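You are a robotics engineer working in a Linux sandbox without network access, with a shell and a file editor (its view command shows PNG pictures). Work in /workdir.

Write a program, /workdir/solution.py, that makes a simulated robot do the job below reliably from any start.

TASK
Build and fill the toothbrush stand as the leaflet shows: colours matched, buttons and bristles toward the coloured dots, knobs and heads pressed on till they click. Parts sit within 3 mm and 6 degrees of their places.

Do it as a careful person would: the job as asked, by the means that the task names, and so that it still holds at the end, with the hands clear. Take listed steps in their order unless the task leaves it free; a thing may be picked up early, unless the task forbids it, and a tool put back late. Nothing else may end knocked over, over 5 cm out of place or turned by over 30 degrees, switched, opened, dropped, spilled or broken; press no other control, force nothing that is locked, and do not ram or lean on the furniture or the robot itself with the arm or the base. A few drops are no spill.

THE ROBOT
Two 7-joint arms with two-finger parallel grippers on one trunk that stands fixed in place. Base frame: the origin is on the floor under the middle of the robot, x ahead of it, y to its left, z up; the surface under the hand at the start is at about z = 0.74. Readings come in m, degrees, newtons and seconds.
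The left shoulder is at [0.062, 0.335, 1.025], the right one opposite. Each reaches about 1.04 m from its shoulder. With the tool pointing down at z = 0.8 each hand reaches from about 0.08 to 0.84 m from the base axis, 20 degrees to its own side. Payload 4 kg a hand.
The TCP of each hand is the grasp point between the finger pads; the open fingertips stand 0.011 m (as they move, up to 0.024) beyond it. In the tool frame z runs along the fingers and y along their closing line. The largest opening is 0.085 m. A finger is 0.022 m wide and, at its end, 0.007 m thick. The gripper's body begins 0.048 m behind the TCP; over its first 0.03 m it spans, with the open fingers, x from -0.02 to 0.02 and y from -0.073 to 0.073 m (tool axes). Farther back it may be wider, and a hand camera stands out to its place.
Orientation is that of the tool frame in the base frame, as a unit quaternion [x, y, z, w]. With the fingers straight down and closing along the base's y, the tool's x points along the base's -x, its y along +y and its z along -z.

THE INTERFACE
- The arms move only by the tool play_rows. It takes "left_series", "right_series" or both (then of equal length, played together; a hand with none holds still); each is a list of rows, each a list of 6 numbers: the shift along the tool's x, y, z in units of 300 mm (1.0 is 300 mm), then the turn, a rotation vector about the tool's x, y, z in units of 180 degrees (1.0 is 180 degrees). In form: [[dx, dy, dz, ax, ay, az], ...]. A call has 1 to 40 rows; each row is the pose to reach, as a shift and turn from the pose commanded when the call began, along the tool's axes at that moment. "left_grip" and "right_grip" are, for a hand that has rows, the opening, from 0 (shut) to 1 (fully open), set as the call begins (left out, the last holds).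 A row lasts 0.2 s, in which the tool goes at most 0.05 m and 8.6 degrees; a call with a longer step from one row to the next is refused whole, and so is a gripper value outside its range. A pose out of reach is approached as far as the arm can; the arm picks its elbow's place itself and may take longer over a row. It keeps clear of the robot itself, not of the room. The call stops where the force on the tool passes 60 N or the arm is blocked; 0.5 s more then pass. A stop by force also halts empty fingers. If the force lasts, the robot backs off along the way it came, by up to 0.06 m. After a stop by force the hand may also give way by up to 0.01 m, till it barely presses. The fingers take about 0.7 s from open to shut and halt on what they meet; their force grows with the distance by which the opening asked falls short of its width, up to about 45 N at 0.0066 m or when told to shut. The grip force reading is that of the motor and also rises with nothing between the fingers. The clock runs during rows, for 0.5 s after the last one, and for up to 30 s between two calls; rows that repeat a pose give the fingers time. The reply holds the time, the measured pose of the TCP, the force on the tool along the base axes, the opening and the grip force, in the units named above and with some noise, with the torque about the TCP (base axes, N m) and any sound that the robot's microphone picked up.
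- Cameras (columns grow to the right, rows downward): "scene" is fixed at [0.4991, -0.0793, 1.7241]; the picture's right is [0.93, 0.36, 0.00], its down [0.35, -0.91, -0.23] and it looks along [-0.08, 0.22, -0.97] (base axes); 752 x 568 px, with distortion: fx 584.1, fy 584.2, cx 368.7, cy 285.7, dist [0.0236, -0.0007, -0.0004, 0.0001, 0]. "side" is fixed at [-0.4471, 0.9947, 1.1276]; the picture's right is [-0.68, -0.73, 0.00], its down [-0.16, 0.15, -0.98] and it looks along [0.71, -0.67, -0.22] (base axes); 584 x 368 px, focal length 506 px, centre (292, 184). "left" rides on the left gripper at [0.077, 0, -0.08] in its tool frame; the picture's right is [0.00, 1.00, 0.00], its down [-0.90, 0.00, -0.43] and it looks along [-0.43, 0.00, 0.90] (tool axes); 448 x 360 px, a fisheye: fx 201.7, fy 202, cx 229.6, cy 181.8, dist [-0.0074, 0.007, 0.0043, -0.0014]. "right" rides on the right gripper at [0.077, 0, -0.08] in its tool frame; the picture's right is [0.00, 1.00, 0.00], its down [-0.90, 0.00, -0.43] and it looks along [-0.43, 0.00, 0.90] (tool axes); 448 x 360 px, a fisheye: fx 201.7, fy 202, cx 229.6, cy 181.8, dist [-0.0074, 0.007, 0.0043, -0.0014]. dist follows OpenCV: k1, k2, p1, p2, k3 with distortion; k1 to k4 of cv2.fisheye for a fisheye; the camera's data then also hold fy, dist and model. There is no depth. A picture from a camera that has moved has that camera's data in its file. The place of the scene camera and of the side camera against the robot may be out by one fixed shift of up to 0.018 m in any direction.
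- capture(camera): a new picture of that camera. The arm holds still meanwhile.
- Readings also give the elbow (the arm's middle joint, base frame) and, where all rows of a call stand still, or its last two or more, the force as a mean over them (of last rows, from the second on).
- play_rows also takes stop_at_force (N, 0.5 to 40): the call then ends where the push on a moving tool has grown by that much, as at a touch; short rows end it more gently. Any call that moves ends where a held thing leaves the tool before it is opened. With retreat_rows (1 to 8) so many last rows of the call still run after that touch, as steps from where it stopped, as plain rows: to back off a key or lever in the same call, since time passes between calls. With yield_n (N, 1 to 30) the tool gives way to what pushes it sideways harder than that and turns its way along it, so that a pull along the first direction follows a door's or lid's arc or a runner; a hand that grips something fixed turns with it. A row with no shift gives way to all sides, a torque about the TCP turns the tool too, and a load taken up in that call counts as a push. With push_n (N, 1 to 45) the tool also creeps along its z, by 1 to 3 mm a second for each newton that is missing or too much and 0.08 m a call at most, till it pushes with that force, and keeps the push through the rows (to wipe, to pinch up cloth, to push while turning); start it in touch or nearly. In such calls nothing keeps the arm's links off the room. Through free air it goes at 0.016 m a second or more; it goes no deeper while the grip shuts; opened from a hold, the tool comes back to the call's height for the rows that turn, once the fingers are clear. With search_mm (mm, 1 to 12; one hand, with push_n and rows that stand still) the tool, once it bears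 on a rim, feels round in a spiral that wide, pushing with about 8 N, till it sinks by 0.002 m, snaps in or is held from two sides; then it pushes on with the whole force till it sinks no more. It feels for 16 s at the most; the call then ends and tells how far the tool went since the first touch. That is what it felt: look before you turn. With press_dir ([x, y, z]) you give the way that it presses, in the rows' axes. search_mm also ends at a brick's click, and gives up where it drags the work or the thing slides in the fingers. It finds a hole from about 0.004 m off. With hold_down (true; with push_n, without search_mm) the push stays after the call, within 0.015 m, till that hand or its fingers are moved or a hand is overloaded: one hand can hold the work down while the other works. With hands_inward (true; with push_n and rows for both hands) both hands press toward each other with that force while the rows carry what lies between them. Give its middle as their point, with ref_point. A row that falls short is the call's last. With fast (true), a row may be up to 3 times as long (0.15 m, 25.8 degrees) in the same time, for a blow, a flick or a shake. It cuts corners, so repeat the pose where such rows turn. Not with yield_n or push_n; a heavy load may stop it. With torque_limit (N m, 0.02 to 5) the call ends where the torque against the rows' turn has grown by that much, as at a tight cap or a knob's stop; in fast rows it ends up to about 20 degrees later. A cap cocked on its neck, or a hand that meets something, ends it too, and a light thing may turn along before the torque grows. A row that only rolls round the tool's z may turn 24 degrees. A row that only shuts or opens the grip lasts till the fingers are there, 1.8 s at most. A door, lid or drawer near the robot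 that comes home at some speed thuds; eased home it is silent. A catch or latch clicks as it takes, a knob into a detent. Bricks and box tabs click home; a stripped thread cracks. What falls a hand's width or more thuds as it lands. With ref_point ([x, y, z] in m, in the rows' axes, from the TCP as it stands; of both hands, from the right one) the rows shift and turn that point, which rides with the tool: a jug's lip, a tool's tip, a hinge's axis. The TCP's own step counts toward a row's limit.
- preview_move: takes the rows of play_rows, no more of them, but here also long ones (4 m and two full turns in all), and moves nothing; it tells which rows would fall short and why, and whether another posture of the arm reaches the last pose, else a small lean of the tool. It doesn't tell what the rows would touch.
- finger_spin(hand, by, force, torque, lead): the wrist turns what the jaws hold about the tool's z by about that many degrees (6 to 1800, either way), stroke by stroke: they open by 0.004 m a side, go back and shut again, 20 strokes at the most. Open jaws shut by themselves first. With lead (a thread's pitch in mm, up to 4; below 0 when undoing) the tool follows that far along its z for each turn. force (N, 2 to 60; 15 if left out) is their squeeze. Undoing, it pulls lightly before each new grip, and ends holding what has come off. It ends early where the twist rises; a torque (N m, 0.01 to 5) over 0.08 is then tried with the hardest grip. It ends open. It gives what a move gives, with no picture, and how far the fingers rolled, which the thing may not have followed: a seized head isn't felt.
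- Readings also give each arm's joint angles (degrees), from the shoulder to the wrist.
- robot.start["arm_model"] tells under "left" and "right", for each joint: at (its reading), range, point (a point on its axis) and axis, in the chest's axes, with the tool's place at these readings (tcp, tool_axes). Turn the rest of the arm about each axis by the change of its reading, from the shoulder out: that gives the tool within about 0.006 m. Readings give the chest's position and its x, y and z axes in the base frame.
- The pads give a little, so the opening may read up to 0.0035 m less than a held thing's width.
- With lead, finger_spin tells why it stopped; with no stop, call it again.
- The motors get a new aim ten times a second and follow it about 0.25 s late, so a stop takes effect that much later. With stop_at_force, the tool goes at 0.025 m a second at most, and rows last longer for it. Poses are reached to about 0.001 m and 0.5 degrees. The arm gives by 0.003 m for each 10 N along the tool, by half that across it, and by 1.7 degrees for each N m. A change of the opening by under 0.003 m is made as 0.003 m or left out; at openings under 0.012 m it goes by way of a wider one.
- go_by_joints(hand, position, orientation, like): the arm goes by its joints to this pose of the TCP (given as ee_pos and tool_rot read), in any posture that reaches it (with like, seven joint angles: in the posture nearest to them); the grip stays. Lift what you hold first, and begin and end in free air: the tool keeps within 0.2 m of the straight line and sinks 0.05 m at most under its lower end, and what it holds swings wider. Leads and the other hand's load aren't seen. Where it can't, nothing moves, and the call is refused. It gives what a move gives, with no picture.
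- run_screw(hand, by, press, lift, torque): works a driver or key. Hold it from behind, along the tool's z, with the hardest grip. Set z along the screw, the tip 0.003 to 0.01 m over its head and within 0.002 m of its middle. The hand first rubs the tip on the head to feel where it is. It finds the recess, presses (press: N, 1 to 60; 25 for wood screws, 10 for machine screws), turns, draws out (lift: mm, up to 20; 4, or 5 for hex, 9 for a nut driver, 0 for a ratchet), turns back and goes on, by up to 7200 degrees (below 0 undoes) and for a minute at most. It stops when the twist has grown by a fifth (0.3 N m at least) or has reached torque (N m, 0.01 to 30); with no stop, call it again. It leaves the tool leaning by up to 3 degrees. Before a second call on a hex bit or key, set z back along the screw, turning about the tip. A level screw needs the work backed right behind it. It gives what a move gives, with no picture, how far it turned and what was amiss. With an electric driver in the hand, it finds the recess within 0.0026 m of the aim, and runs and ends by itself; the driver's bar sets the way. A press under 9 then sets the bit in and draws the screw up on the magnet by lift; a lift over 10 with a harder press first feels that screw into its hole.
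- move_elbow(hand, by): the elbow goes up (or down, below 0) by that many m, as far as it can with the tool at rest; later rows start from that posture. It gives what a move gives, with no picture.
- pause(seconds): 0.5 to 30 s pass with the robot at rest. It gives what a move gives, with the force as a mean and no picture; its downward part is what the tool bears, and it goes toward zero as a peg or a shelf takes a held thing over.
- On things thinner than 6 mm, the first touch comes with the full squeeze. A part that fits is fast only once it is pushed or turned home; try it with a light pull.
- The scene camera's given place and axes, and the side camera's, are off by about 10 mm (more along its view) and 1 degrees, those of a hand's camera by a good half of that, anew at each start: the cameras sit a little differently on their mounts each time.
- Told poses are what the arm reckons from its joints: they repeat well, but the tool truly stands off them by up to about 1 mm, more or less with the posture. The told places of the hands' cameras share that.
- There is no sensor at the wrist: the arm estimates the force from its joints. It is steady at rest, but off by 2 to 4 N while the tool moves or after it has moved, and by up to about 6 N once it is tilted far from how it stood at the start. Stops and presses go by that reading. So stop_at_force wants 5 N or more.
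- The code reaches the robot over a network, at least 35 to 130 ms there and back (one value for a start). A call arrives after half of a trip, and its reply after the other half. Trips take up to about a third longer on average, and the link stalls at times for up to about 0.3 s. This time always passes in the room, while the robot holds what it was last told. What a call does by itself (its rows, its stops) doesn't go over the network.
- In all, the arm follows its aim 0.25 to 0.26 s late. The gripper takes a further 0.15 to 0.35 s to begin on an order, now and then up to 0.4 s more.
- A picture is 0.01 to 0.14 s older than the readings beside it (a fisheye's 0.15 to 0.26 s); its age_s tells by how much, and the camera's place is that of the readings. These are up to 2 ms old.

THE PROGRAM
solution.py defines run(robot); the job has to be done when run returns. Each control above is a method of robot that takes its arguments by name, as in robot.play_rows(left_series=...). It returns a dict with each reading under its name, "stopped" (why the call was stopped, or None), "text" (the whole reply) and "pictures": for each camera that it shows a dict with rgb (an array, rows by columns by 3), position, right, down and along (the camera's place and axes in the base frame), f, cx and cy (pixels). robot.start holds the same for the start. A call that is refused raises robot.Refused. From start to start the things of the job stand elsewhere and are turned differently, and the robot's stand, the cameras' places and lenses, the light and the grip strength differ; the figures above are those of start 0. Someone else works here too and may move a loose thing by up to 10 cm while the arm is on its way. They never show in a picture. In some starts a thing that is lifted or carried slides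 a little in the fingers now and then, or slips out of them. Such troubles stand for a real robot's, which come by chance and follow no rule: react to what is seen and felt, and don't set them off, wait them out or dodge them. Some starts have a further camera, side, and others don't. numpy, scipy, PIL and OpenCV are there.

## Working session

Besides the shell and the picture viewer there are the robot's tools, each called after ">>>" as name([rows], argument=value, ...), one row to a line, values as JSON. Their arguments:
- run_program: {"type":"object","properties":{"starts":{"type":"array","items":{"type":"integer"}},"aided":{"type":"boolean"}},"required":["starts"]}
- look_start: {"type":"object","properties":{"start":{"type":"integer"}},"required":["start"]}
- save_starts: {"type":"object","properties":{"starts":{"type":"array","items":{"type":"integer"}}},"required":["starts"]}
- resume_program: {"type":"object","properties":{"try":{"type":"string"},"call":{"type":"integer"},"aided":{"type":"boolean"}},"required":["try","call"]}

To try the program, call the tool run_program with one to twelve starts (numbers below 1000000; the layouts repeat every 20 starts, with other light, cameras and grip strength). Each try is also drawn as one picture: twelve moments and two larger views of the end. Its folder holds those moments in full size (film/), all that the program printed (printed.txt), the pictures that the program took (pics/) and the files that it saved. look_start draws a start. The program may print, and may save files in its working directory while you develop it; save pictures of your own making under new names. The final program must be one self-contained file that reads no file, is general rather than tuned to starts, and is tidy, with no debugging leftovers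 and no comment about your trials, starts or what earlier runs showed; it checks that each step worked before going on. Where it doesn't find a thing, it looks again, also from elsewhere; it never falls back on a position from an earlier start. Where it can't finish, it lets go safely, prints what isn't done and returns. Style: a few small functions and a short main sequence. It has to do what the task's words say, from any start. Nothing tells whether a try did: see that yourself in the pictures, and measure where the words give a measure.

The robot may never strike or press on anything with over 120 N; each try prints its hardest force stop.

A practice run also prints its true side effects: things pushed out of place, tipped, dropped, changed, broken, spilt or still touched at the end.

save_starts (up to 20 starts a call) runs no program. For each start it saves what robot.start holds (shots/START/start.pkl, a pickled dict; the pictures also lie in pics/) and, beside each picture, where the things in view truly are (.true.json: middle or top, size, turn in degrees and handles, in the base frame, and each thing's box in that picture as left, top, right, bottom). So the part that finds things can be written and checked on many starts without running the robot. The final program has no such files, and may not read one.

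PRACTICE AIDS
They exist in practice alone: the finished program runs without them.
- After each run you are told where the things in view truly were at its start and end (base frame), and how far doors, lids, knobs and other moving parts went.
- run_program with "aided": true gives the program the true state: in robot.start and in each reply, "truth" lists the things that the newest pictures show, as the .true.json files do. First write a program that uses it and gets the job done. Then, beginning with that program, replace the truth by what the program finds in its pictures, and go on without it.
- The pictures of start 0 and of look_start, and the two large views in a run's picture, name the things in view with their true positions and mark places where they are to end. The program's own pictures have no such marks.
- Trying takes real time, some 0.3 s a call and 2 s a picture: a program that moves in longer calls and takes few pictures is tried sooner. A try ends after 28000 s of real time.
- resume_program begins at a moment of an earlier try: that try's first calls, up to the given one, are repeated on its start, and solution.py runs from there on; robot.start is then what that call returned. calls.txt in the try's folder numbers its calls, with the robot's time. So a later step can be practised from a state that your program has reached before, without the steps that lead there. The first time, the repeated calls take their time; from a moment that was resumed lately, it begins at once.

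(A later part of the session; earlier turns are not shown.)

View /workdir/v/m0.png

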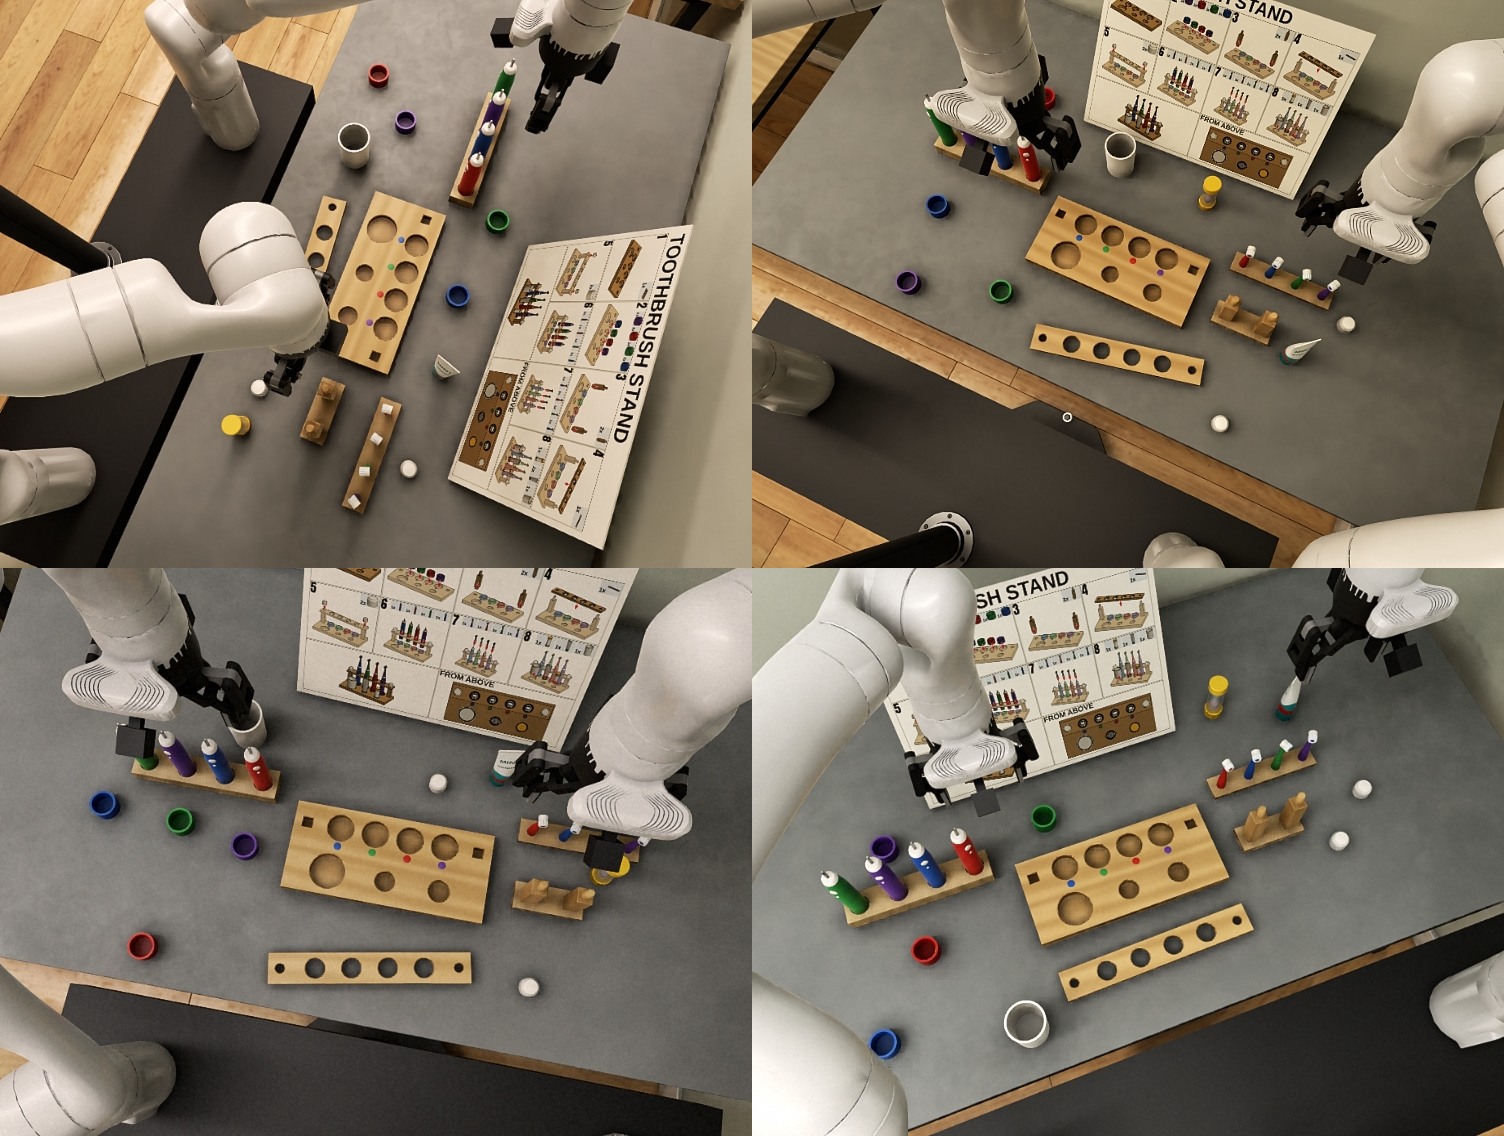

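View /workdir/v/m1.png

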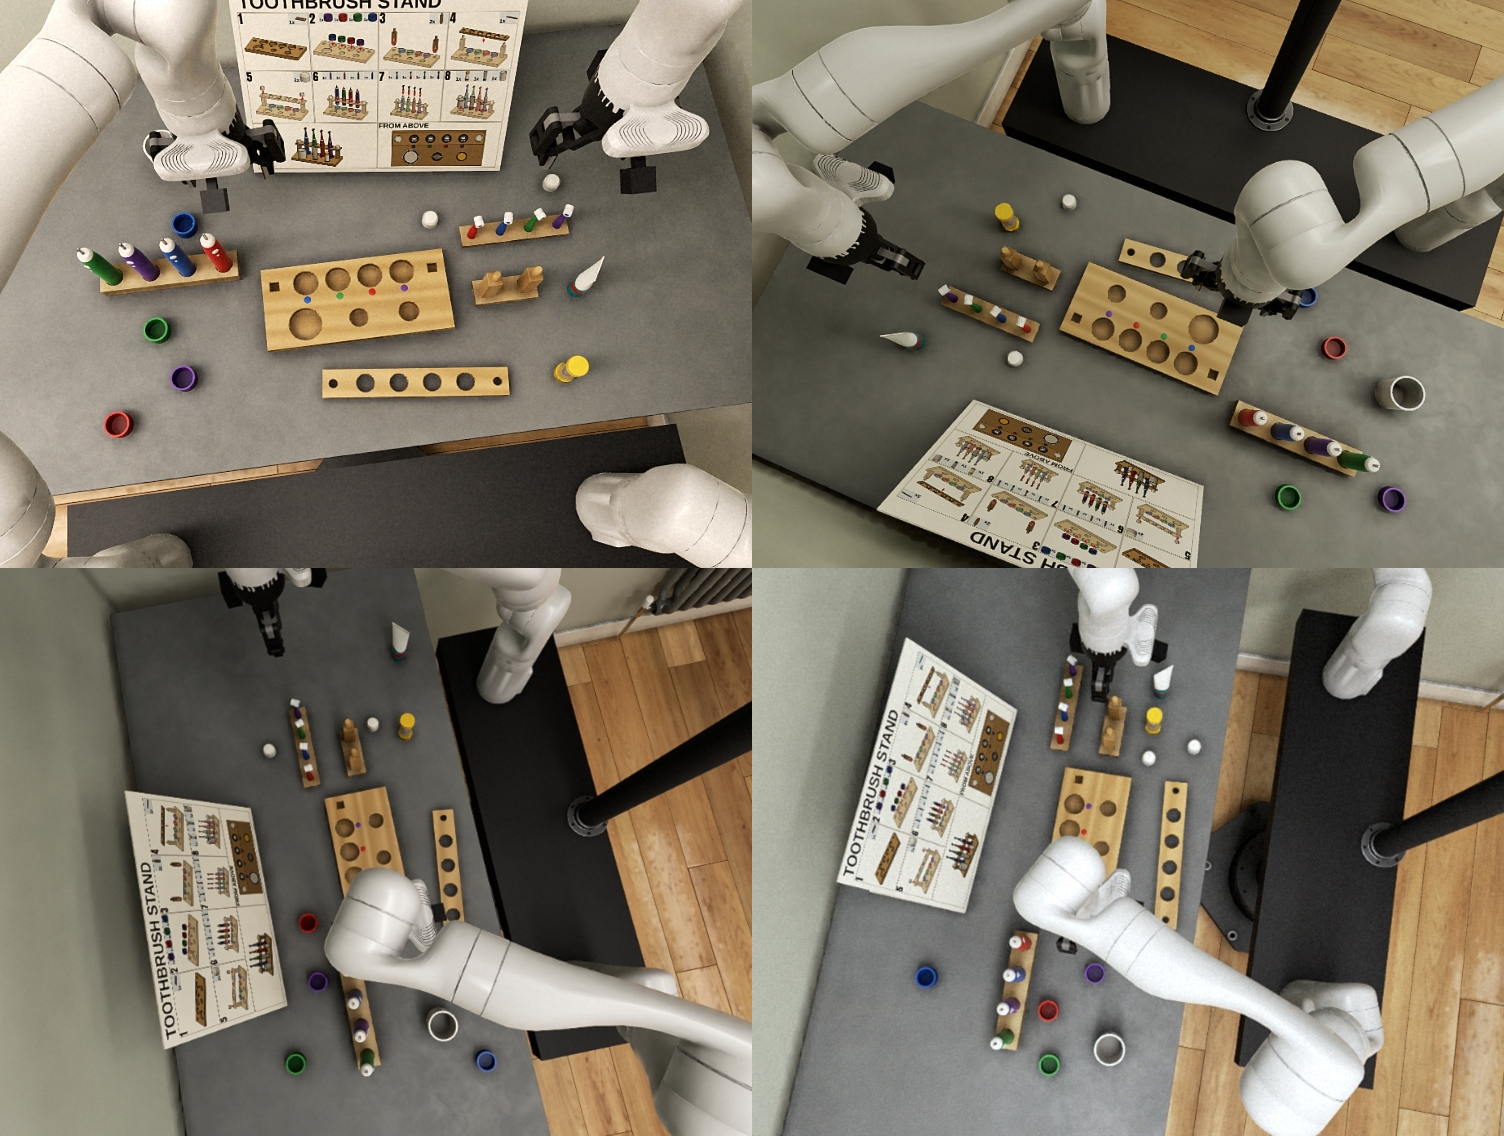

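View /workdir/v/m2.png

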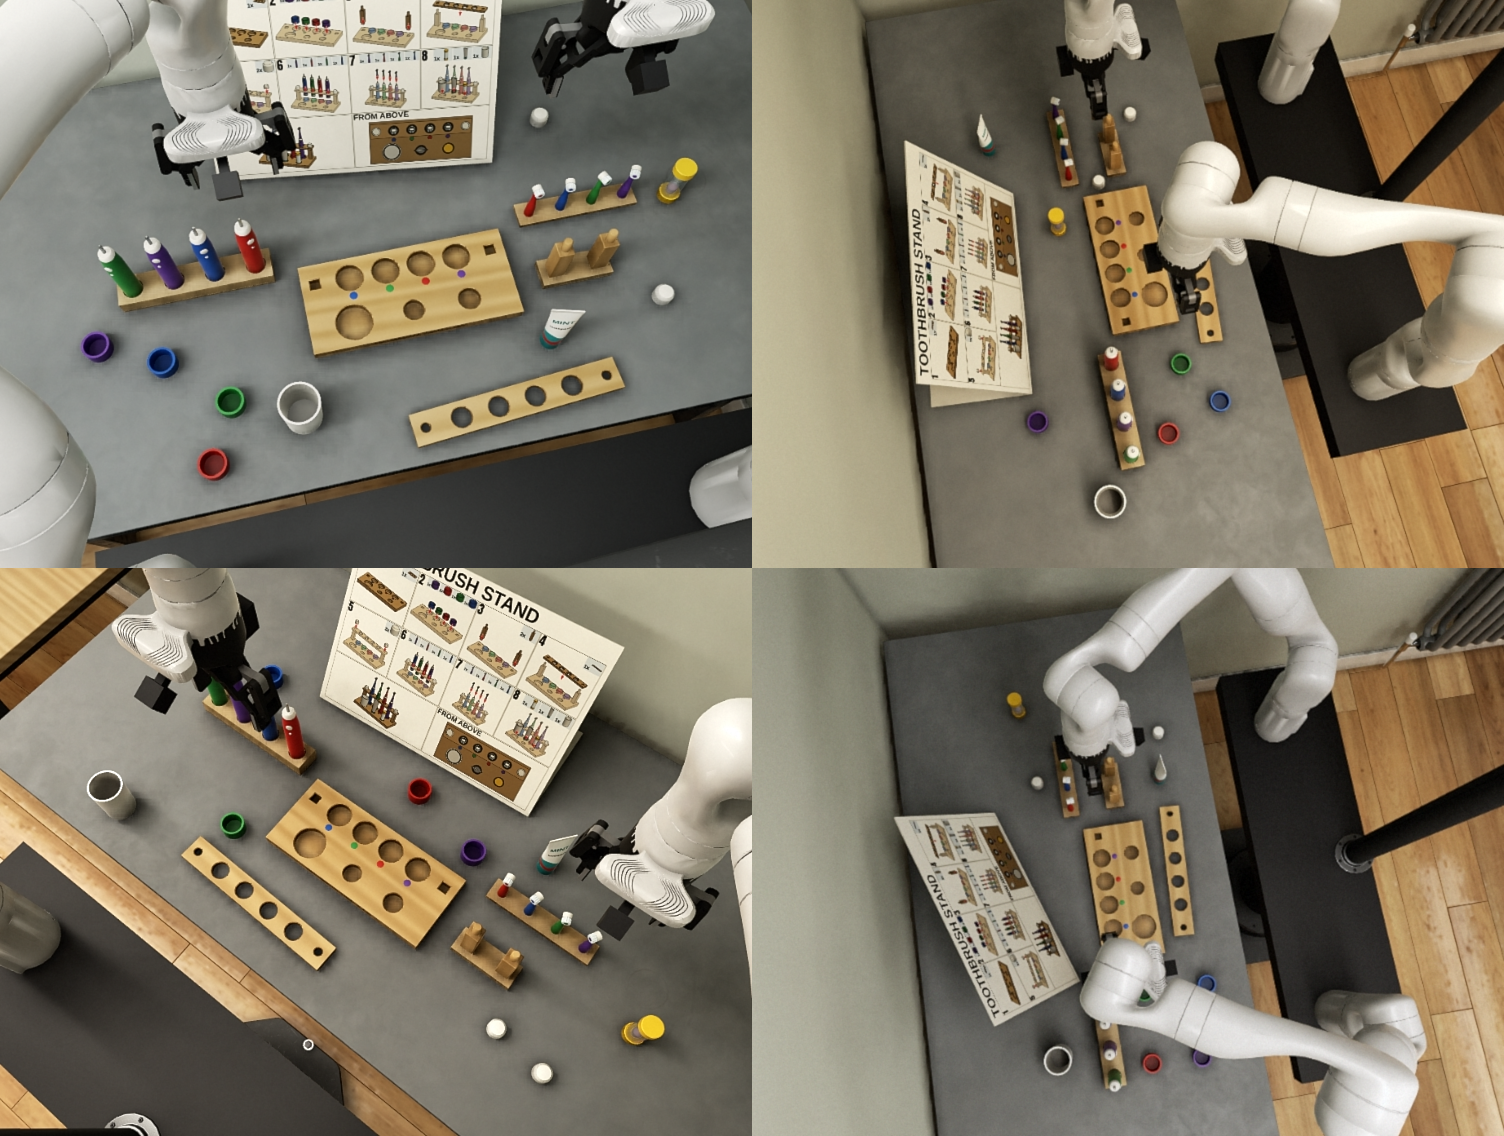

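View /workdir/v/m3.png

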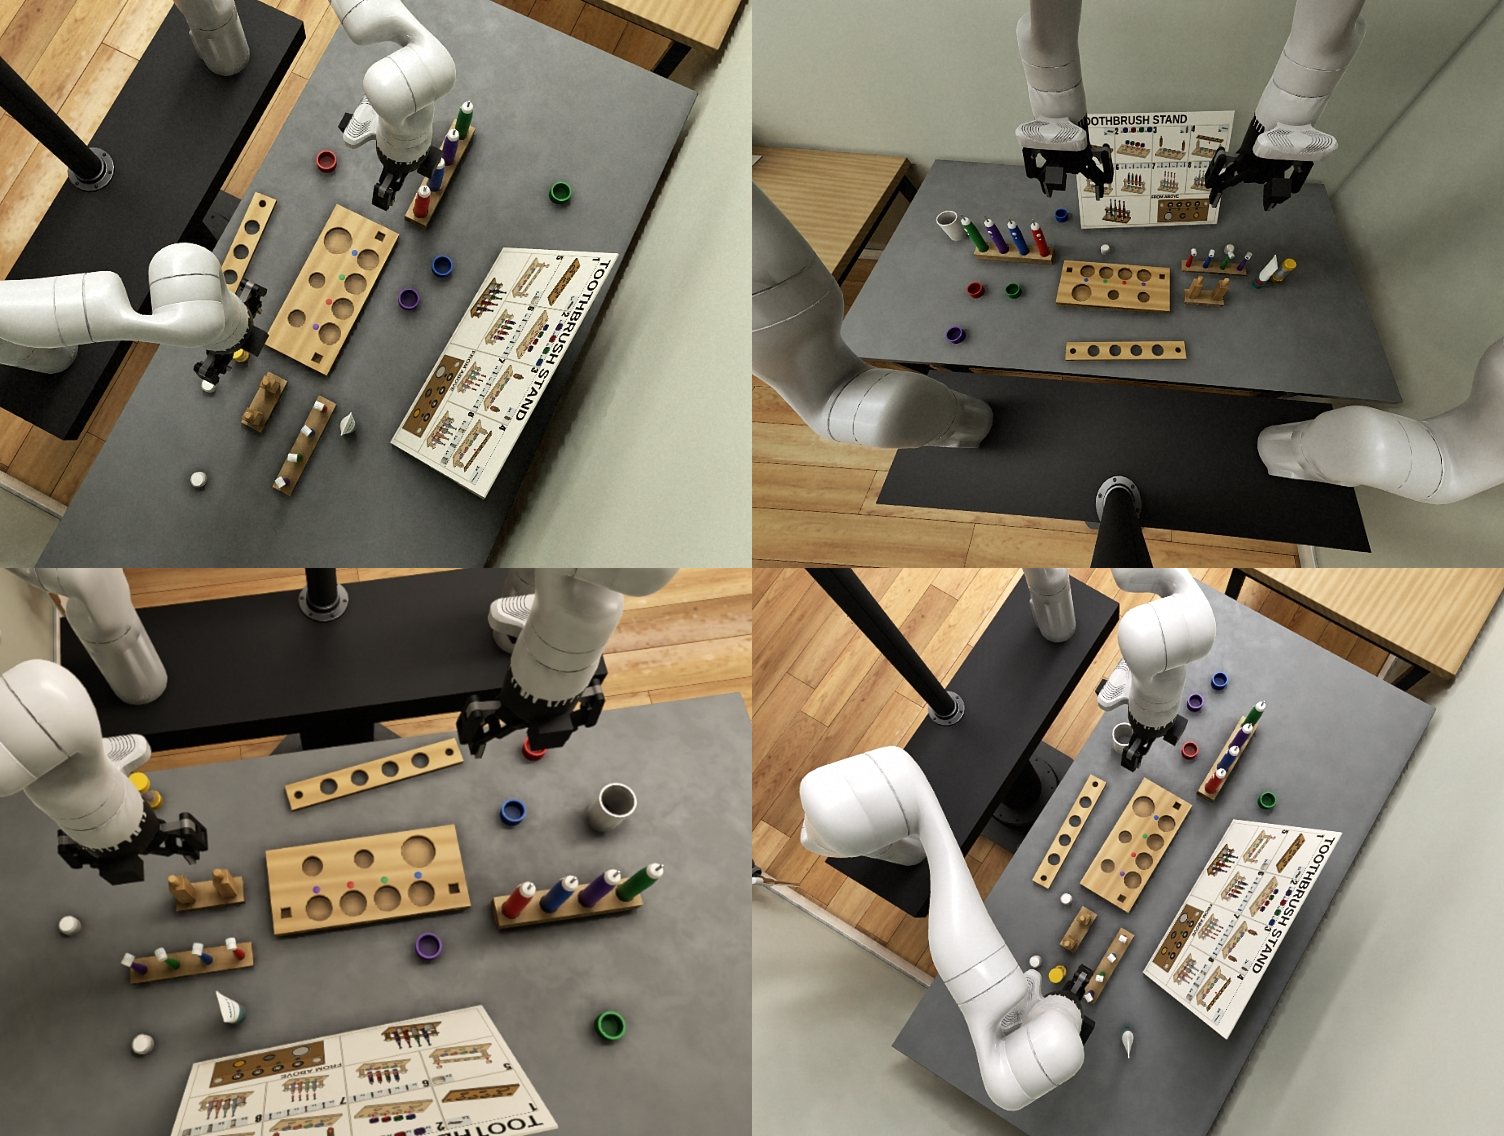

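View /workdir/v/m4.png

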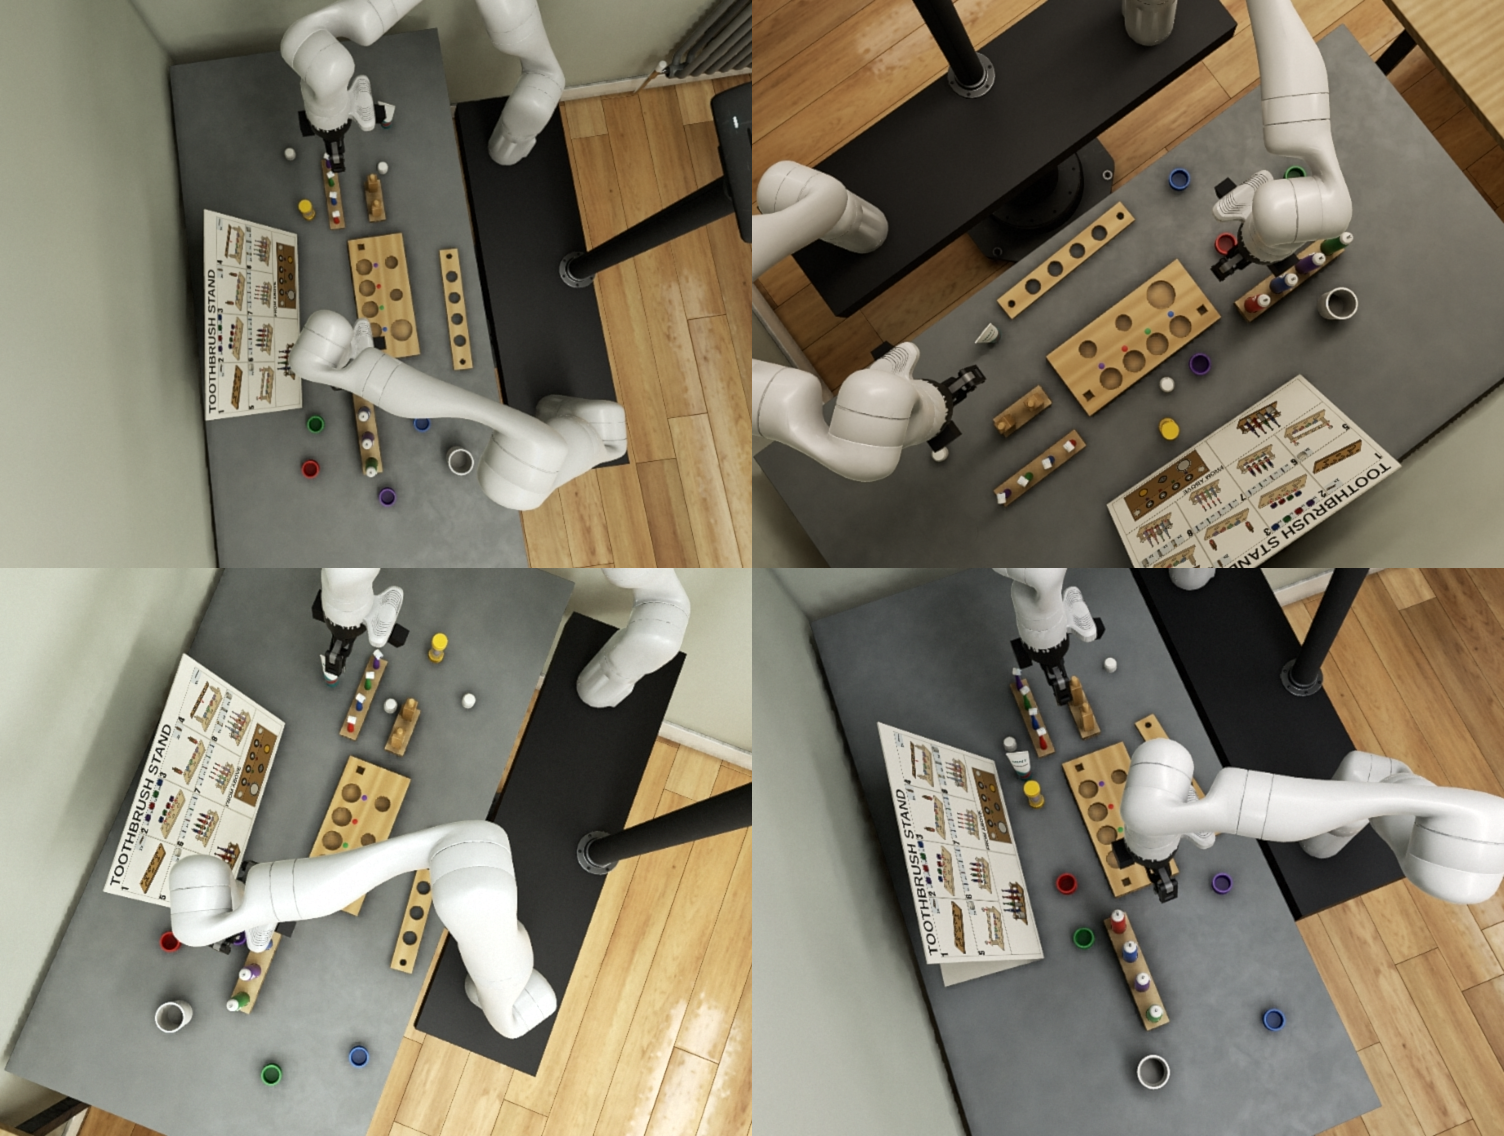

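```bash
cd /workdir; cat > truth.py <<'E'
import json,glob,pickle,numpy as np
def things(s):
    out=[]
    for f in glob.glob(f'shots/{s}/pics/*.true.json'):
        for t in json.load(open(f))['things']:
            if not any(o['name']==t['name'] and o['centre']==t['centre'] for o in out): out.append(t)
    return sorted(out,key=lambda t:t['name'])
if __name__=='__main__':
    import collections
    D=collections.defaultdict(list)
    for s in range(20):
        d=pickle.load(open(f'shots/{s}/start.pkl','rb'))
        print(s,d['left_ee_pos'],d['left_tool_rot'],d['right_ee_pos'],d['right_tool_rot'],d['chest position'],d['chest axes'][0],list(d['pictures']),d['pictures']['scene']['position'],d['pictures']['scene']['f'],d['pictures']['left']['f'],d['pictures']['right']['f'])
        for t in things(s): D[t['name']].append((s,t))
    for n,l in D.items():
        c=np.array([t['centre'] for s,t in l])
        print(n,len(l),c.min(0),c.max(0),set(tuple(t['size']) for s,t in l),set(tuple(t['foot_top_z']) for s,t in l))
        print('   yaw',[int(t['yaw']) for s,t in l])
E
python3 truth.py
```

```text
0 [0.556, 0.4141, 0.9975] [0.0, 1.0, 0.0, 0.0] [0.3759, -0.0167, 1.0066] [0.001, 1.0, 0.0, -0.001] [0.0001, -0.0002, 1.0247] [1.0, 0.0004, 0.0] ['scene', 'right', 'left', 'side'] [ 0.4991 -0.0793  1.7241] 584.1 201.7 201.7
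1 [0.4545, 0.0678, 1.0627] [-0.001, 1.0, 0.0, 0.0] [0.5239, -0.3444, 1.0219] [-0.001, 1.0, 0.001, 0.001] [-0.0001, -0.0001, 1.0249] [1.0, 0.0004, 0.0] ['scene', 'right', 'left', 'side'] [ 0.1561 -0.1973  1.7173] 580.8 201.7 201.7
2 [0.4647, 0.282, 1.0887] [0.0, 1.0, 0.0, 0.0] [0.442, -0.1261, 1.0872] [-0.001, 1.0, 0.0, 0.0] [-0.0001, -0.0001, 1.0248] [1.0, 0.0, 0.0] ['scene', 'right', 'left', 'side'] [0.1868 0.0411 1.7451] 692.3 201.7 201.7
3 [0.5054, 0.2003, 0.9834] [0.0, 1.0, 0.0, 0.0] [0.4802, -0.2549, 1.0407] [0.0, 1.0, 0.0, 0.0] [-0.0001, -0.0, 1.0247] [1.0, 0.0004, 0.0] ['scene', 'right', 'left', 'side'] [0.075  0.1833 1.7335] 690.5 201.7 201.7
4 [0.5242, 0.1418, 1.0334] [0.0, 1.0, 0.0, 0.0] [0.4682, -0.275, 1.0897] [0.001, 1.0, 0.001, 0.0] [0.0002, -0.0, 1.0248] [1.0, 0.0004, 0.0] ['scene', 'right', 'left', 'side'] [0.1605 0.0154 1.7632] 655.9 201.7 201.7
5 [0.3744, 0.0381, 1.026] [-0.001, 1.0, 0.0, 0.0] [0.5084, -0.4153, 1.0294] [-0.001, 1.0, 0.0, 0.001] [-0.0002, 0.0, 1.0247] [1.0, 0.0004, 0.0] ['scene', 'right', 'left', 'side'] [ 0.5628 -0.0278  1.8291] 613.8 201.7 201.7
6 [0.4377, 0.1413, 1.0513] [-0.001, 1.0, -0.001, 0.0] [0.498, -0.3669, 1.0629] [-0.001, 1.0, 0.0, 0.001] [-0.0, -0.0001, 1.0248] [1.0, 0.0004, 0.0] ['scene', 'right', 'left', 'side'] [0.4364 0.1508 1.881 ] 537.7 201.7 201.7
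7 [0.4906, 0.2351, 1.058] [-0.001, 1.0, 0.0, 0.0] [0.5163, -0.1694, 0.987] [-0.001, 1.0, 0.0, 0.0] [0.0002, -0.0001, 1.025] [1.0, 0.0004, 0.0] ['scene', 'right', 'left', 'side'] [0.4169 0.2984 2.1676] 725.3 201.7 201.7
8 [0.508, 0.1924, 1.0003] [-0.001, 1.0, 0.0, 0.0] [0.4995, -0.2147, 1.0614] [0.0, 1.0, 0.001, 0.0] [-0.0, -0.0001, 1.0248] [1.0, 0.0004, 0.0] ['scene', 'right', 'left', 'side'] [0.0256 0.1267 1.7431] 749.8 201.7 201.7
9 [0.4367, 0.1427, 1.0686] [0.0, 1.0, 0.0, 0.0] [0.4929, -0.2281, 1.0159] [-0.002, 1.0, -0.002, 0.002] [0.0, 0.0001, 1.0248] [1.0, 0.0004, 0.0] ['scene', 'right', 'left', 'side'] [0.6058 0.4507 2.0963] 697.9 201.7 201.7
10 [0.4315, 0.1585, 1.0848] [0.0, 1.0, -0.001, 0.0] [0.5369, -0.3243, 1.0053] [0.0, 1.0, 0.0, 0.001] [0.0001, -0.0001, 1.0249] [1.0, 0.0004, 0.0] ['scene', 'right', 'left', 'side'] [ 0.1644 -0.2566  1.759 ] 666.2 201.7 201.7
11 [0.5147, 0.1742, 1.0341] [0.0, 1.0, 0.0, 0.0] [0.4995, -0.2146, 1.0243] [0.0, 1.0, 0.0, 0.001] [0.0, -0.0, 1.0249] [1.0, 0.0, 0.0] ['scene', 'right', 'left', 'side'] [0.525  0.1648 2.1776] 648.2 201.7 201.7
12 [0.5183, 0.1644, 1.0265] [-0.002, 1.0, -0.001, 0.001] [0.4268, -0.1705, 1.0711] [0.0, 1.0, 0.0, 0.001] [0.0001, -0.0, 1.0248] [1.0, 0.0004, 0.0] ['scene', 'right', 'left', 'side'] [ 0.6604 -0.2045  2.1623] 765.4 201.7 201.7
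13 [0.4426, 0.1267, 1.0586] [-0.002, 1.0, 0.0, 0.001] [0.4252, -0.1733, 1.0763] [-0.001, 1.0, 0.001, -0.001] [-0.0001, 0.0002, 1.0248] [1.0, 0.0004, 0.0] ['scene', 'right', 'left', 'side'] [0.0253 0.0064 1.4593] 296.5 201.7 201.7
14 [0.4238, 0.1806, 1.0653] [0.001, 1.0, 0.001, 0.0] [0.4803, -0.2539, 1.0061] [0.001, 1.0, -0.001, -0.001] [-0.0, 0.0, 1.0248] [1.0, 0.0, 0.0] ['scene', 'right', 'left', 'side'] [ 0.7601 -0.0461  1.7666] 682.4 201.7 201.7
15 [0.4537, 0.0754, 1.0442] [-0.001, 1.0, 0.0, 0.0] [0.5678, -0.3872, 1.0043] [-0.001, 1.0, 0.0, 0.0] [0.0001, -0.0, 1.0249] [1.0, 0.0004, 0.0] ['scene', 'right', 'left', 'side'] [ 0.572  -0.214   1.8222] 457.5 201.7 201.7
16 [0.5294, 0.1237, 0.9965] [-0.001, 1.0, 0.0, 0.0] [0.4732, -0.267, 1.0906] [0.0, 1.0, 0.0, 0.001] [0.0002, 0.0002, 1.0248] [1.0, 0.0004, 0.0] ['scene', 'right', 'left', 'side'] [0.437  0.1739 2.1986] 591.6 201.7 201.7
17 [0.5188, 0.1613, 1.0098] [-0.001, 1.0, 0.0, 0.0] [0.4354, -0.3254, 1.0801] [0.0, 1.0, 0.0, 0.0] [-0.0001, -0.0001, 1.0248] [1.0, 0.0004, 0.0] ['scene', 'right', 'left', 'side'] [ 0.5333 -0.0988  2.1433] 765.4 201.7 201.7
18 [0.5239, 0.3575, 1.0262] [0.0, 1.0, 0.0, 0.0] [0.5302, -0.1168, 1.0211] [-0.001, 1.0, 0.001, 0.0] [0.0, 0.0001, 1.0248] [1.0, 0.0004, 0.0] ['scene', 'right', 'left', 'side'] [0.3415 0.3277 2.1865] 707.6 201.7 201.7
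19 [0.4346, 0.3271, 1.0496] [0.0, 1.0, 0.001, 0.002] [0.4566, -0.0538, 0.993] [0.0, 1.0, -0.001, 0.001] [0.0, -0.0, 1.0249] [1.0, 0.0004, 0.0] ['scene', 'right', 'left', 'side'] [0.549  0.5748 2.0968] 702.2 201.7 201.7
blue drip cup 20 [0.248 0.13  0.751] [0.772 0.619 0.751] {(0.038, 0.038, 0.022)} {(0.74, 0.762)}
   yaw [57, -17, -10, 79, -39, -125, 162, 141, 21, 98, 151, 21, -101, -101, 25, -115, -64, 120, 47, 140]
blue toothbrush handle 20 [0.5   0.213 0.824] [0.6   0.413 0.824] {(0.026, 0.026, 0.159)} {(0.744, 0.903)}
   yaw [-78, -78, -78, -78, -78, -78, -78, -78, -78, -78, -78, -78, -78, -78, -78, -78, -78, -78, -78, -78]
brush rail 20 [ 0.234 -0.118  0.745] [0.365 0.223 0.745] {(0.29, 0.044, 0.01)} {(0.74, 0.75)}
   yaw [-85, -78, -79, -89, 84, -84, -97, -85, 94, -95, -92, -93, 95, -85, 99, -87, -92, -88, -84, -82]
green drip cup 20 [0.313 0.108 0.751] [0.77  0.643 0.751] {(0.038, 0.038, 0.022)} {(0.74, 0.762)}
   yaw [-92, -94, -179, 154, 22, -147, -62, 34, 137, 14, 157, 109, -162, 120, 99, 134, -60, 92, 59, 2]
green toothbrush handle 20 [0.5   0.329 0.824] [0.6   0.529 0.824] {(0.026, 0.026, 0.159)} {(0.744, 0.903)}
   yaw [-115, -115, -115, -115, -115, -115, -115, -115, -115, -115, -115, -115, -115, -115, -115, -115, -115, -115, -115, -115]
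mint toothpaste 20 [ 0.26  -0.44   0.795] [0.72  0.04  0.795] {(0.04, 0.028, 0.11)} {(0.74, 0.85)}
   yaw [-20, -49, -81, 125, -32, -60, -45, 39, -106, -109, -39, -82, 93, -3, -169, 124, -26, 105, 173, 165]
post knob 40 [ 0.26  -0.452  0.75 ] [0.663 0.088 0.75 ] {(0.026, 0.026, 0.021)} {(0.74, 0.761)}
   yaw [-75, 110, -173, 129, 24, 11, 111, -131, 144, -134, -64, -74, 108, -140, 23, 89, 35, 94, -139, 26, -13, -11, 7, 50, 26, -16, -125, 10, -104, -60, 93, 173, 114, 122, 136, 85, -106, -158, -54, 169]
purple drip cup 20 [ 0.247 -0.129  0.751] [0.707 0.459 0.751] {(0.038, 0.038, 0.022)} {(0.74, 0.762)}
   yaw [120, 3, 34, 58, -142, -177, -54, 91, 135, 115, 101, 89, 26, -45, -116, -26, -154, 149, 144, 1]
purple toothbrush handle 20 [0.5   0.271 0.824] [0.6   0.471 0.824] {(0.026, 0.026, 0.159)} {(0.744, 0.903)}
   yaw [-98, -98, -98, -98, -98, -98, -98, -98, -98, -98, -98, -98, -98, -98, -98, -98, -98, -98, -98, -98]
red drip cup 20 [0.231 0.002 0.751] [0.709 0.52  0.751] {(0.038, 0.038, 0.022)} {(0.74, 0.762)}
   yaw [-83, -106, 56, 127, 128, 80, -148, -6, -128, 50, 103, -88, 16, -133, 24, -122, 171, 177, -172, 147]
red toothbrush handle 20 [0.5   0.155 0.824] [0.6   0.355 0.824] {(0.026, 0.026, 0.159)} {(0.744, 0.903)}
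   yaw [-60, -60, -60, -60, -60, -60, -60, -60, -60, -60, -60, -60, -60, -60, -60, -60, -60, -60, -60, -60]
rinsing beaker 20 [0.246 0.026 0.776] [0.698 0.62  0.776] {(0.055, 0.055, 0.072)} {(0.74, 0.812)}
   yaw [15, 64, 55, -166, -103, -70, -77, -144, 154, 37, -4, 149, 48, 51, 99, -108, 41, -54, -58, 128]
sand timer 20 [ 0.261 -0.466  0.78 ] [0.684 0.052 0.78 ] {(0.03, 0.03, 0.08)} {(0.74, 0.82)}
   yaw [139, -82, 136, -15, -116, -82, -96, 62, -7, -60, 11, 82, -2, -173, -162, 61, -150, -109, 60, 40]
square post 40 [ 0.405 -0.321  0.796] [ 0.505 -0.059  0.796] {(0.022, 0.022, 0.104)} {(0.744, 0.848)}
   yaw [-90, -90, -90, -90, -90, -90, -90, -90, -90, -90, -90, -90, -90, -90, -90, -90, -90, -90, -90, -90, -90, -90, -90, -90, -90, -90, -90, -90, -90, -90, -90, -90, -90, -90, -90, -90, -90, -90, -90, -90]
```

```bash
cd /workdir; python3 -c "
import cv2,numpy as np
im=cv2.imread('shots/4/pics/000_scene.png')
a=cv2.resize(im[0:180,225:535],None,fx=5,fy=5,interpolation=cv2.INTER_CUBIC)
cv2.imwrite('v/a.png',a)
im=cv2.imread('shots/0/pics/000_scene.png')
src=np.float32([[692,226],[603,549],[449,479],[528,245]])
H=cv2.getPerspectiveTransform(src,np.float32([[0,0],[1500,0],[1500,1060],[0,1060]]))
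cv2.imwrite('v/b.png',cv2.warpPerspective(im,H,(1500,1060),flags=cv2.INTER_LANCZOS4))
"
```

```text
(no output)
```

View /workdir/v/b.png

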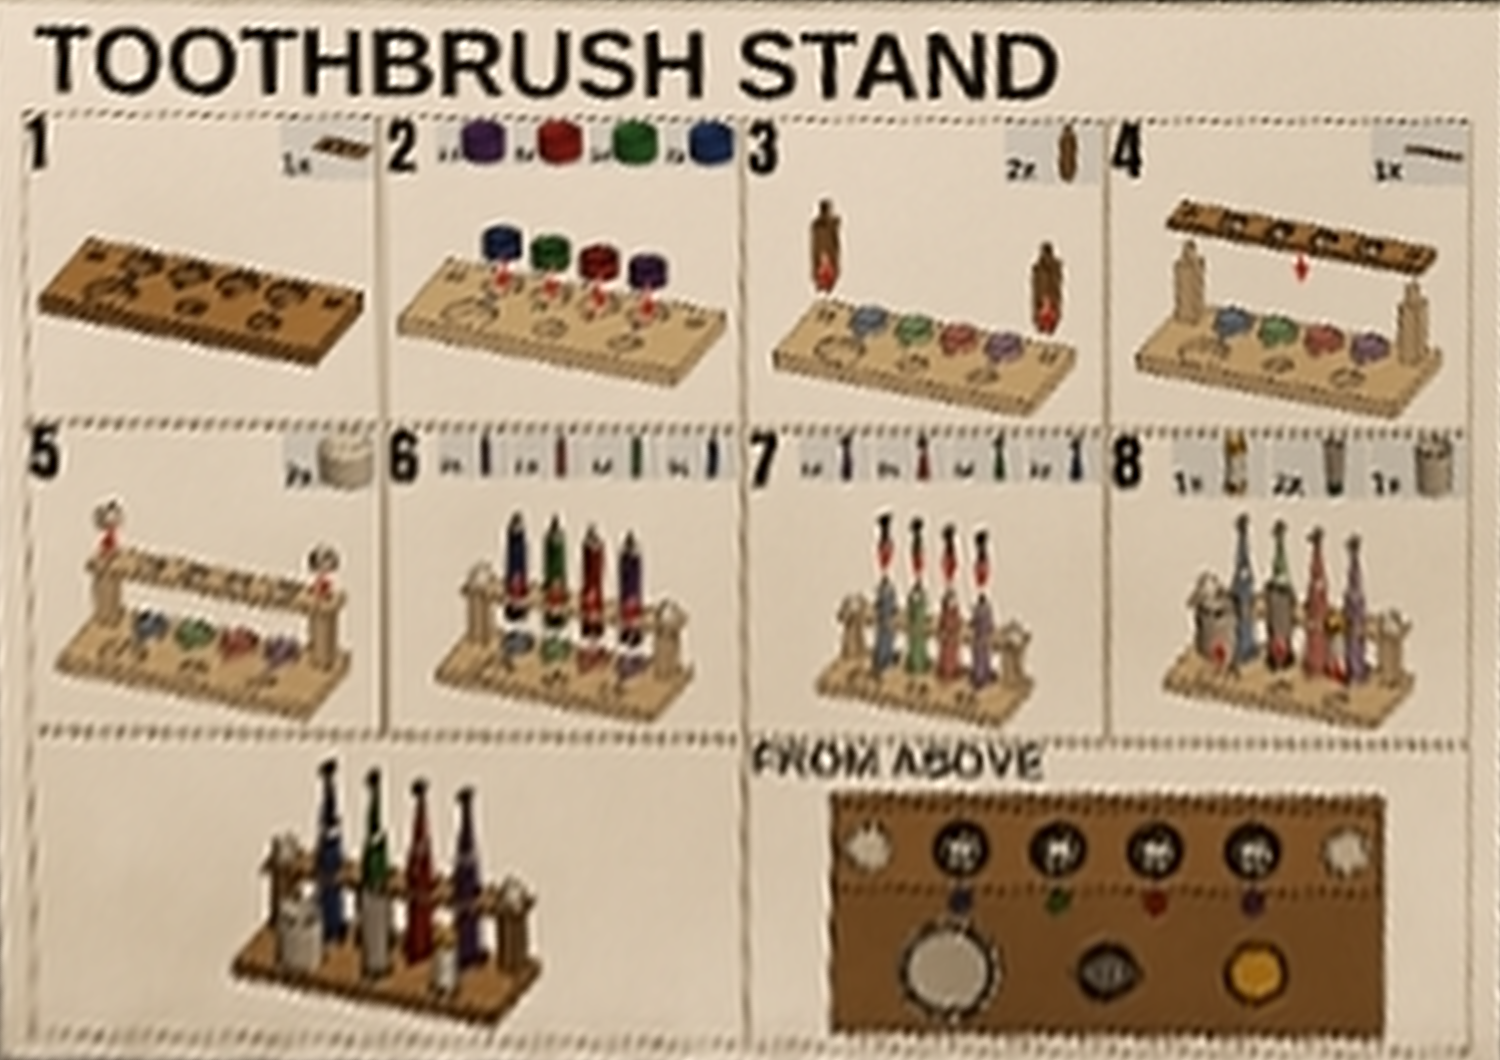

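>>> look_start(start=8)

```text
clock: 0.0
left_ee_pos: [0.508, 0.1924, 1.0003]
left_tool_rot: [-0.001, 1.0, 0.0, 0.0]
left_wrist_force: [0.0, 0.0, 0.0]
left_wrist_torque: [0.0, 0.0, 0.0]
left_width: 0.0853
left_grasp_force: 0.0
left_joint angles: [-9.3, 29.9, -42.4, 83.5, 20.4, 74.5, 145.2]
left_elbow: [0.2621, 0.37, 1.3921]
right_ee_pos: [0.4995, -0.2147, 1.0614]
right_tool_rot: [0.0, 1.0, 0.001, 0.0]
right_wrist_force: [0.0, 0.0, 0.0]
right_wrist_torque: [0.0, 0.0, 0.0]
right_width: 0.0853
right_grasp_force: 0.1
right_joint angles: [-17.3, 28.2, -52.6, 77.8, 22.1, 84.6, 146.0]
right_elbow: [0.243, -0.3951, 1.3981]
chest position: [-0.0, -0.0001, 1.0248]
chest axes: [[1.0, 0.0004, 0.0], [-0.0004, 1.0, 0.0], [0.0, 0.0, 1.0]]
pictures: runs/002_start8/pics/000_scene.png, runs/002_start8/pics/000_right.png, runs/002_start8/pics/000_left.png, runs/002_start8/pics/000_side.png
```

```bash
cd /workdir; cat > solution.py <<'E'
import numpy as np, pickle, os, time
from scipy.spatial.transform import Rotation as Rot
DOWN=np.diag([-1.,1,-1])
def ori(yaw=0,pitch=0):
    return Rot.from_euler('z',yaw,degrees=True).as_matrix()@Rot.from_euler('y',-pitch,degrees=True).as_matrix()@DOWN
class R:
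    def __init__(s,robot): s.r=robot; s.last=robot.start; s.shots=[]
    def pose(s,h): return np.array(s.last[h+'_ee_pos']),Rot.from_quat(s.last[h+'_tool_rot']).as_matrix()
    def go(s,h,p,M,**kw):
        p0,M0=s.pose(h); d=M0.T@(np.array(p)-p0); w=Rot.from_matrix(M0.T@M).as_rotvec(degrees=True)
        n=int(max(1,np.ceil(np.linalg.norm(d)/.04),np.ceil(np.linalg.norm(w)/8)))
        rows=[list(d*(i+1)/n/.3)+list(w*(i+1)/n/180) for i in range(n)]
        t=time.time()
        s.last=s.r.play_rows(**{h+'_series':rows},**kw)
        p1,M1=s.pose(h)
        print('go',h,np.round(p,4),'err mm',np.round((p1-p)*1e3,1),np.round(Rot.from_matrix(M1@M.T).as_rotvec(degrees=True),2),s.last['stopped'],list(s.last.get('pictures',{})),round(time.time()-t,2),s.last['clock'],s.last[h+'_joint angles'],s.last[h+'_wrist_force'])
    def cap(s,c):
        t=time.time()
        r=s.r.capture(camera=c); s.shots.append((c,{k:v for k,v in r.items() if k!='pictures'},dict(r['pictures'][c])))
        print('cap',len(s.shots)-1,round(time.time()-t,2),r['clock'])
        if len(s.shots)==1: print(r['text'],r.keys())
def run(robot):
    print(os.getcwd(),os.listdir('.'),os.path.exists('/workdir/truth.py'),dir(robot))
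    r=R(robot)
    print(robot.start.get('truth'))
    r.go('left',[.45,.45,1.05],ori()); print(r.last['text'])
    h='right'
    for p,y,pt in [([.46,.14,1.0],0,0),([.47,.14,.88],0,0),([.47,.14,.80],0,0),([.49,.22,.80],0,0),([.49,.06,.80],0,0),([.46,.1,.96],0,0),([.60,.05,.96],0,50),([.60,.14,1.02],0,50),([.45,.0,.96],0,0),([.42,-.09,.89],0,0),([.50,-.09,.91],0,0),([.51,-.17,.89],0,0),([.4,-.17,.95],0,40),([.44,-.13,.88],0,50),([.44,-.13,.97],0,0),([.30,-.10,.86],0,0),([.32,.118,.86],0,0),([.45,-.3,1.05],0,0)]:
        r.go(h,p,ori(y,pt)); r.cap(h)
    r.cap('scene')
    h='left'
    for p,y,pt in [([.5,.44,.95],0,0),([.5,.385,.93],0,0),([.42,.44,.95],0,40),([.44,.44,.90],0,50),([.44,.44,1.0],0,0),([.354,.447,.86],0,0),([.354,.447,.80],0,0),([.354,.447,.9],0,0),([.289,.356,.87],0,0),([.45,.4,1.05],0,0)]:
        r.go(h,p,ori(y,pt)); r.cap(h)
    pickle.dump(r.shots,open('shots.pkl','wb'))
E
```

```text
(no output)
```

>>> run_program(starts=[0], aided=true)

```text
start 0: the program crashed; ended at 3 s after 3 calls; force stops 0; side effects: none; picture: runs/003_start0/film.png
truly, at the start (base frame, m): square post middle [0.405, -0.059, 0.796], turned -90.0 degrees; square post middle [0.405, -0.121, 0.796], turned -90.0 degrees; brush rail middle [0.301, 0.118, 0.745], turned -85.0 degrees; blue drip cup middle [0.549, 0.169, 0.751], turned 57.0 degrees; blue toothbrush handle middle [0.5, 0.413, 0.824], turned -78.0 degrees; green drip cup middle [0.572, 0.322, 0.751], turned -92.0 degrees; green toothbrush handle middle [0.5, 0.529, 0.824], turned -115.0 degrees; red drip cup middle [0.274, 0.52, 0.751], turned -83.0 degrees; red toothbrush handle middle [0.5, 0.355, 0.824], turned -60.0 degrees; purple drip cup middle [0.354, 0.447, 0.751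], turned 120.0 degrees; purple toothbrush handle middle [0.5, 0.471, 0.824], turned -98.0 degrees; rinsing beaker middle [0.289, 0.356, 0.776], turned 15.0 degrees; mint toothpaste middle [0.564, 0.04, 0.795], turned -20.0 degrees; sand timer middle [0.289, -0.158, 0.78], turned 139.0 degrees; post knob middle [0.567, -0.126, 0.75], turned -75.0 degrees; post knob middle [0.293, -0.093, 0.75], turned 110.0 degrees
truly, at the end (base frame, m): square post middle [0.405, -0.059, 0.796], turned -90.0 degrees; square post middle [0.405, -0.121, 0.796], turned -90.0 degrees; brush rail middle [0.301, 0.118, 0.745], turned -85.0 degrees; blue drip cup middle [0.549, 0.169, 0.751], turned 57.0 degrees; blue toothbrush handle middle [0.5, 0.413, 0.824], turned -78.0 degrees; green drip cup middle [0.572, 0.322, 0.751], turned -92.0 degrees; green toothbrush handle middle [0.5, 0.529, 0.824], turned -115.0 degrees; red drip cup middle [0.274, 0.52, 0.751], turned -83.0 degrees; red toothbrush handle middle [0.5, 0.355, 0.824], turned -60.0 degrees; purple drip cup middle [0.354, 0.447, 0.751], turned 120.0 degrees; purple toothbrush handle middle [0.5, 0.471, 0.824], turned -98.0 degrees; rinsing beaker middle [0.289, 0.356, 0.776], turned 15.0 degrees; mint toothpaste middle [0.564, 0.04, 0.795], turned -20.0 degrees; sand timer middle [0.289, -0.158, 0.78], turned 139.0 degrees; post knob middle [0.567, -0.126, 0.75], turned -75.0 degrees; post knob middle [0.293, -0.093, 0.75], turned 110.0 degrees
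 [0.74, 0.762]}, {'name': 'purple toothbrush handle', 'centre': [0.5, 0.471, 0.824], 'size': [0.026, 0.026, 0.159], 'yaw': -98.0, 'tilt': 0, 'foot_top_z': [0.744, 0.903]}, {'name': 'rinsing beaker', 'centre': [0.289, 0.356, 0.776], 'size': [0.055, 0.055, 0.072], 'yaw': 15.0, 'tilt': 0, 'foot_top_z': [0.74, 0.812]}, {'name': 'mint toothpaste', 'centre': [0.564, 0.04, 0.795], 'size': [0.04, 0.028, 0.11], 'yaw': -20.0, 'tilt': 0, 'foot_top_z': [0.74, 0.85]}, {'name': 'sand timer', 'centre': [0.289, -0.158, 0.78], 'size': [0.03, 0.03, 0.08], 'yaw': 139.0, 'tilt': 0, 'foot_top_z': [0.74, 0.82]}, {'name': 'post knob', 'centre': [0.567, -0.126, 0.75], 'size': [0.026, 0.026, 0.021], 'yaw': -75.0, 'tilt': 0, 'foot_top_z': [0.74, 0.761]}, {'name': 'post knob', 'centre': [0.293, -0.093, 0.75], 'size': [0.026, 0.026, 0.021], 'yaw': 110.0, 'tilt': 0, 'foot_top_z': [0.74, 0.761]}]
go left [0.45 0.45 1.05] err mm [-0.2 -0.5 -0.2] [-0.11 -0.23  0.  ] None [] 0.66 1.4 [30.2, 22.2, 68.3, 91.3, -21.1, 80.6, -139.9] [2.8, 0.2, 0.7]
clock: 1.4
left_ee_pos: [0.4498, 0.4495, 1.0498]
left_tool_rot: [0.0, 1.0, -0.001, 0.002]
left_wrist_force: [2.8, 0.2, 0.7]
left_wrist_torque: [0.16, 0.4, -0.09]
left_width: 0.0853
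left_grasp_force: 0.1
left_joint angles: [30.2, 22.2, 68.3, 91.3, -21.1, 80.6, -139.9]
left_elbow: [0.207, 0.2551, 1.412]
right_ee_pos: [0.376, -0.0167, 1.0065]
right_tool_rot: [0.001, 1.0, 0.0, -0.002]
right_wrist_force: [-0.5, 0.1, -0.3]
right_wrist_torque: [-0.04, 0.0, 0.03]
right_width: 0.0853
right_grasp_force: 0.1
right_joint angles: [43.1, 20.7, -2.0, 88.3, 0.7, 71.1, 134.7]
right_elbow: [0.172, -0.2319, 1.418]
left joints allow a turn about the tool's z of: [340.0, -70.0]
chest position: [0.0001, -0.0002, 1.0247]
chest axes: [[1.0, 0.0, 0.0], [0.0, 1.0, 0.0001], [0.0, -0.0001, 1.0]]
go right [0.46 0.14 1.  ] err mm [-0.3  0.3  0. ] [-0.11 -0.11  0.  ] None [] 0.77 3.1 [48.5, 46.2, -3.0, 45.2, 2.3, 88.7, 129.3] [0.1, -2.0, -1.2]
Traceback (most recent call last):
  File "solution.py", line 29, in run
    r.go(h,p,ori(y,pt)); r.cap(h)
                         ~~~~~^^^
  File "solution.py", line 20, in cap
    print('cap',len(s.shots)-1,round(time.time()-t,2),r['clock'])
                                                      ~^^^^^^^^^
KeyError: 'clock'
```

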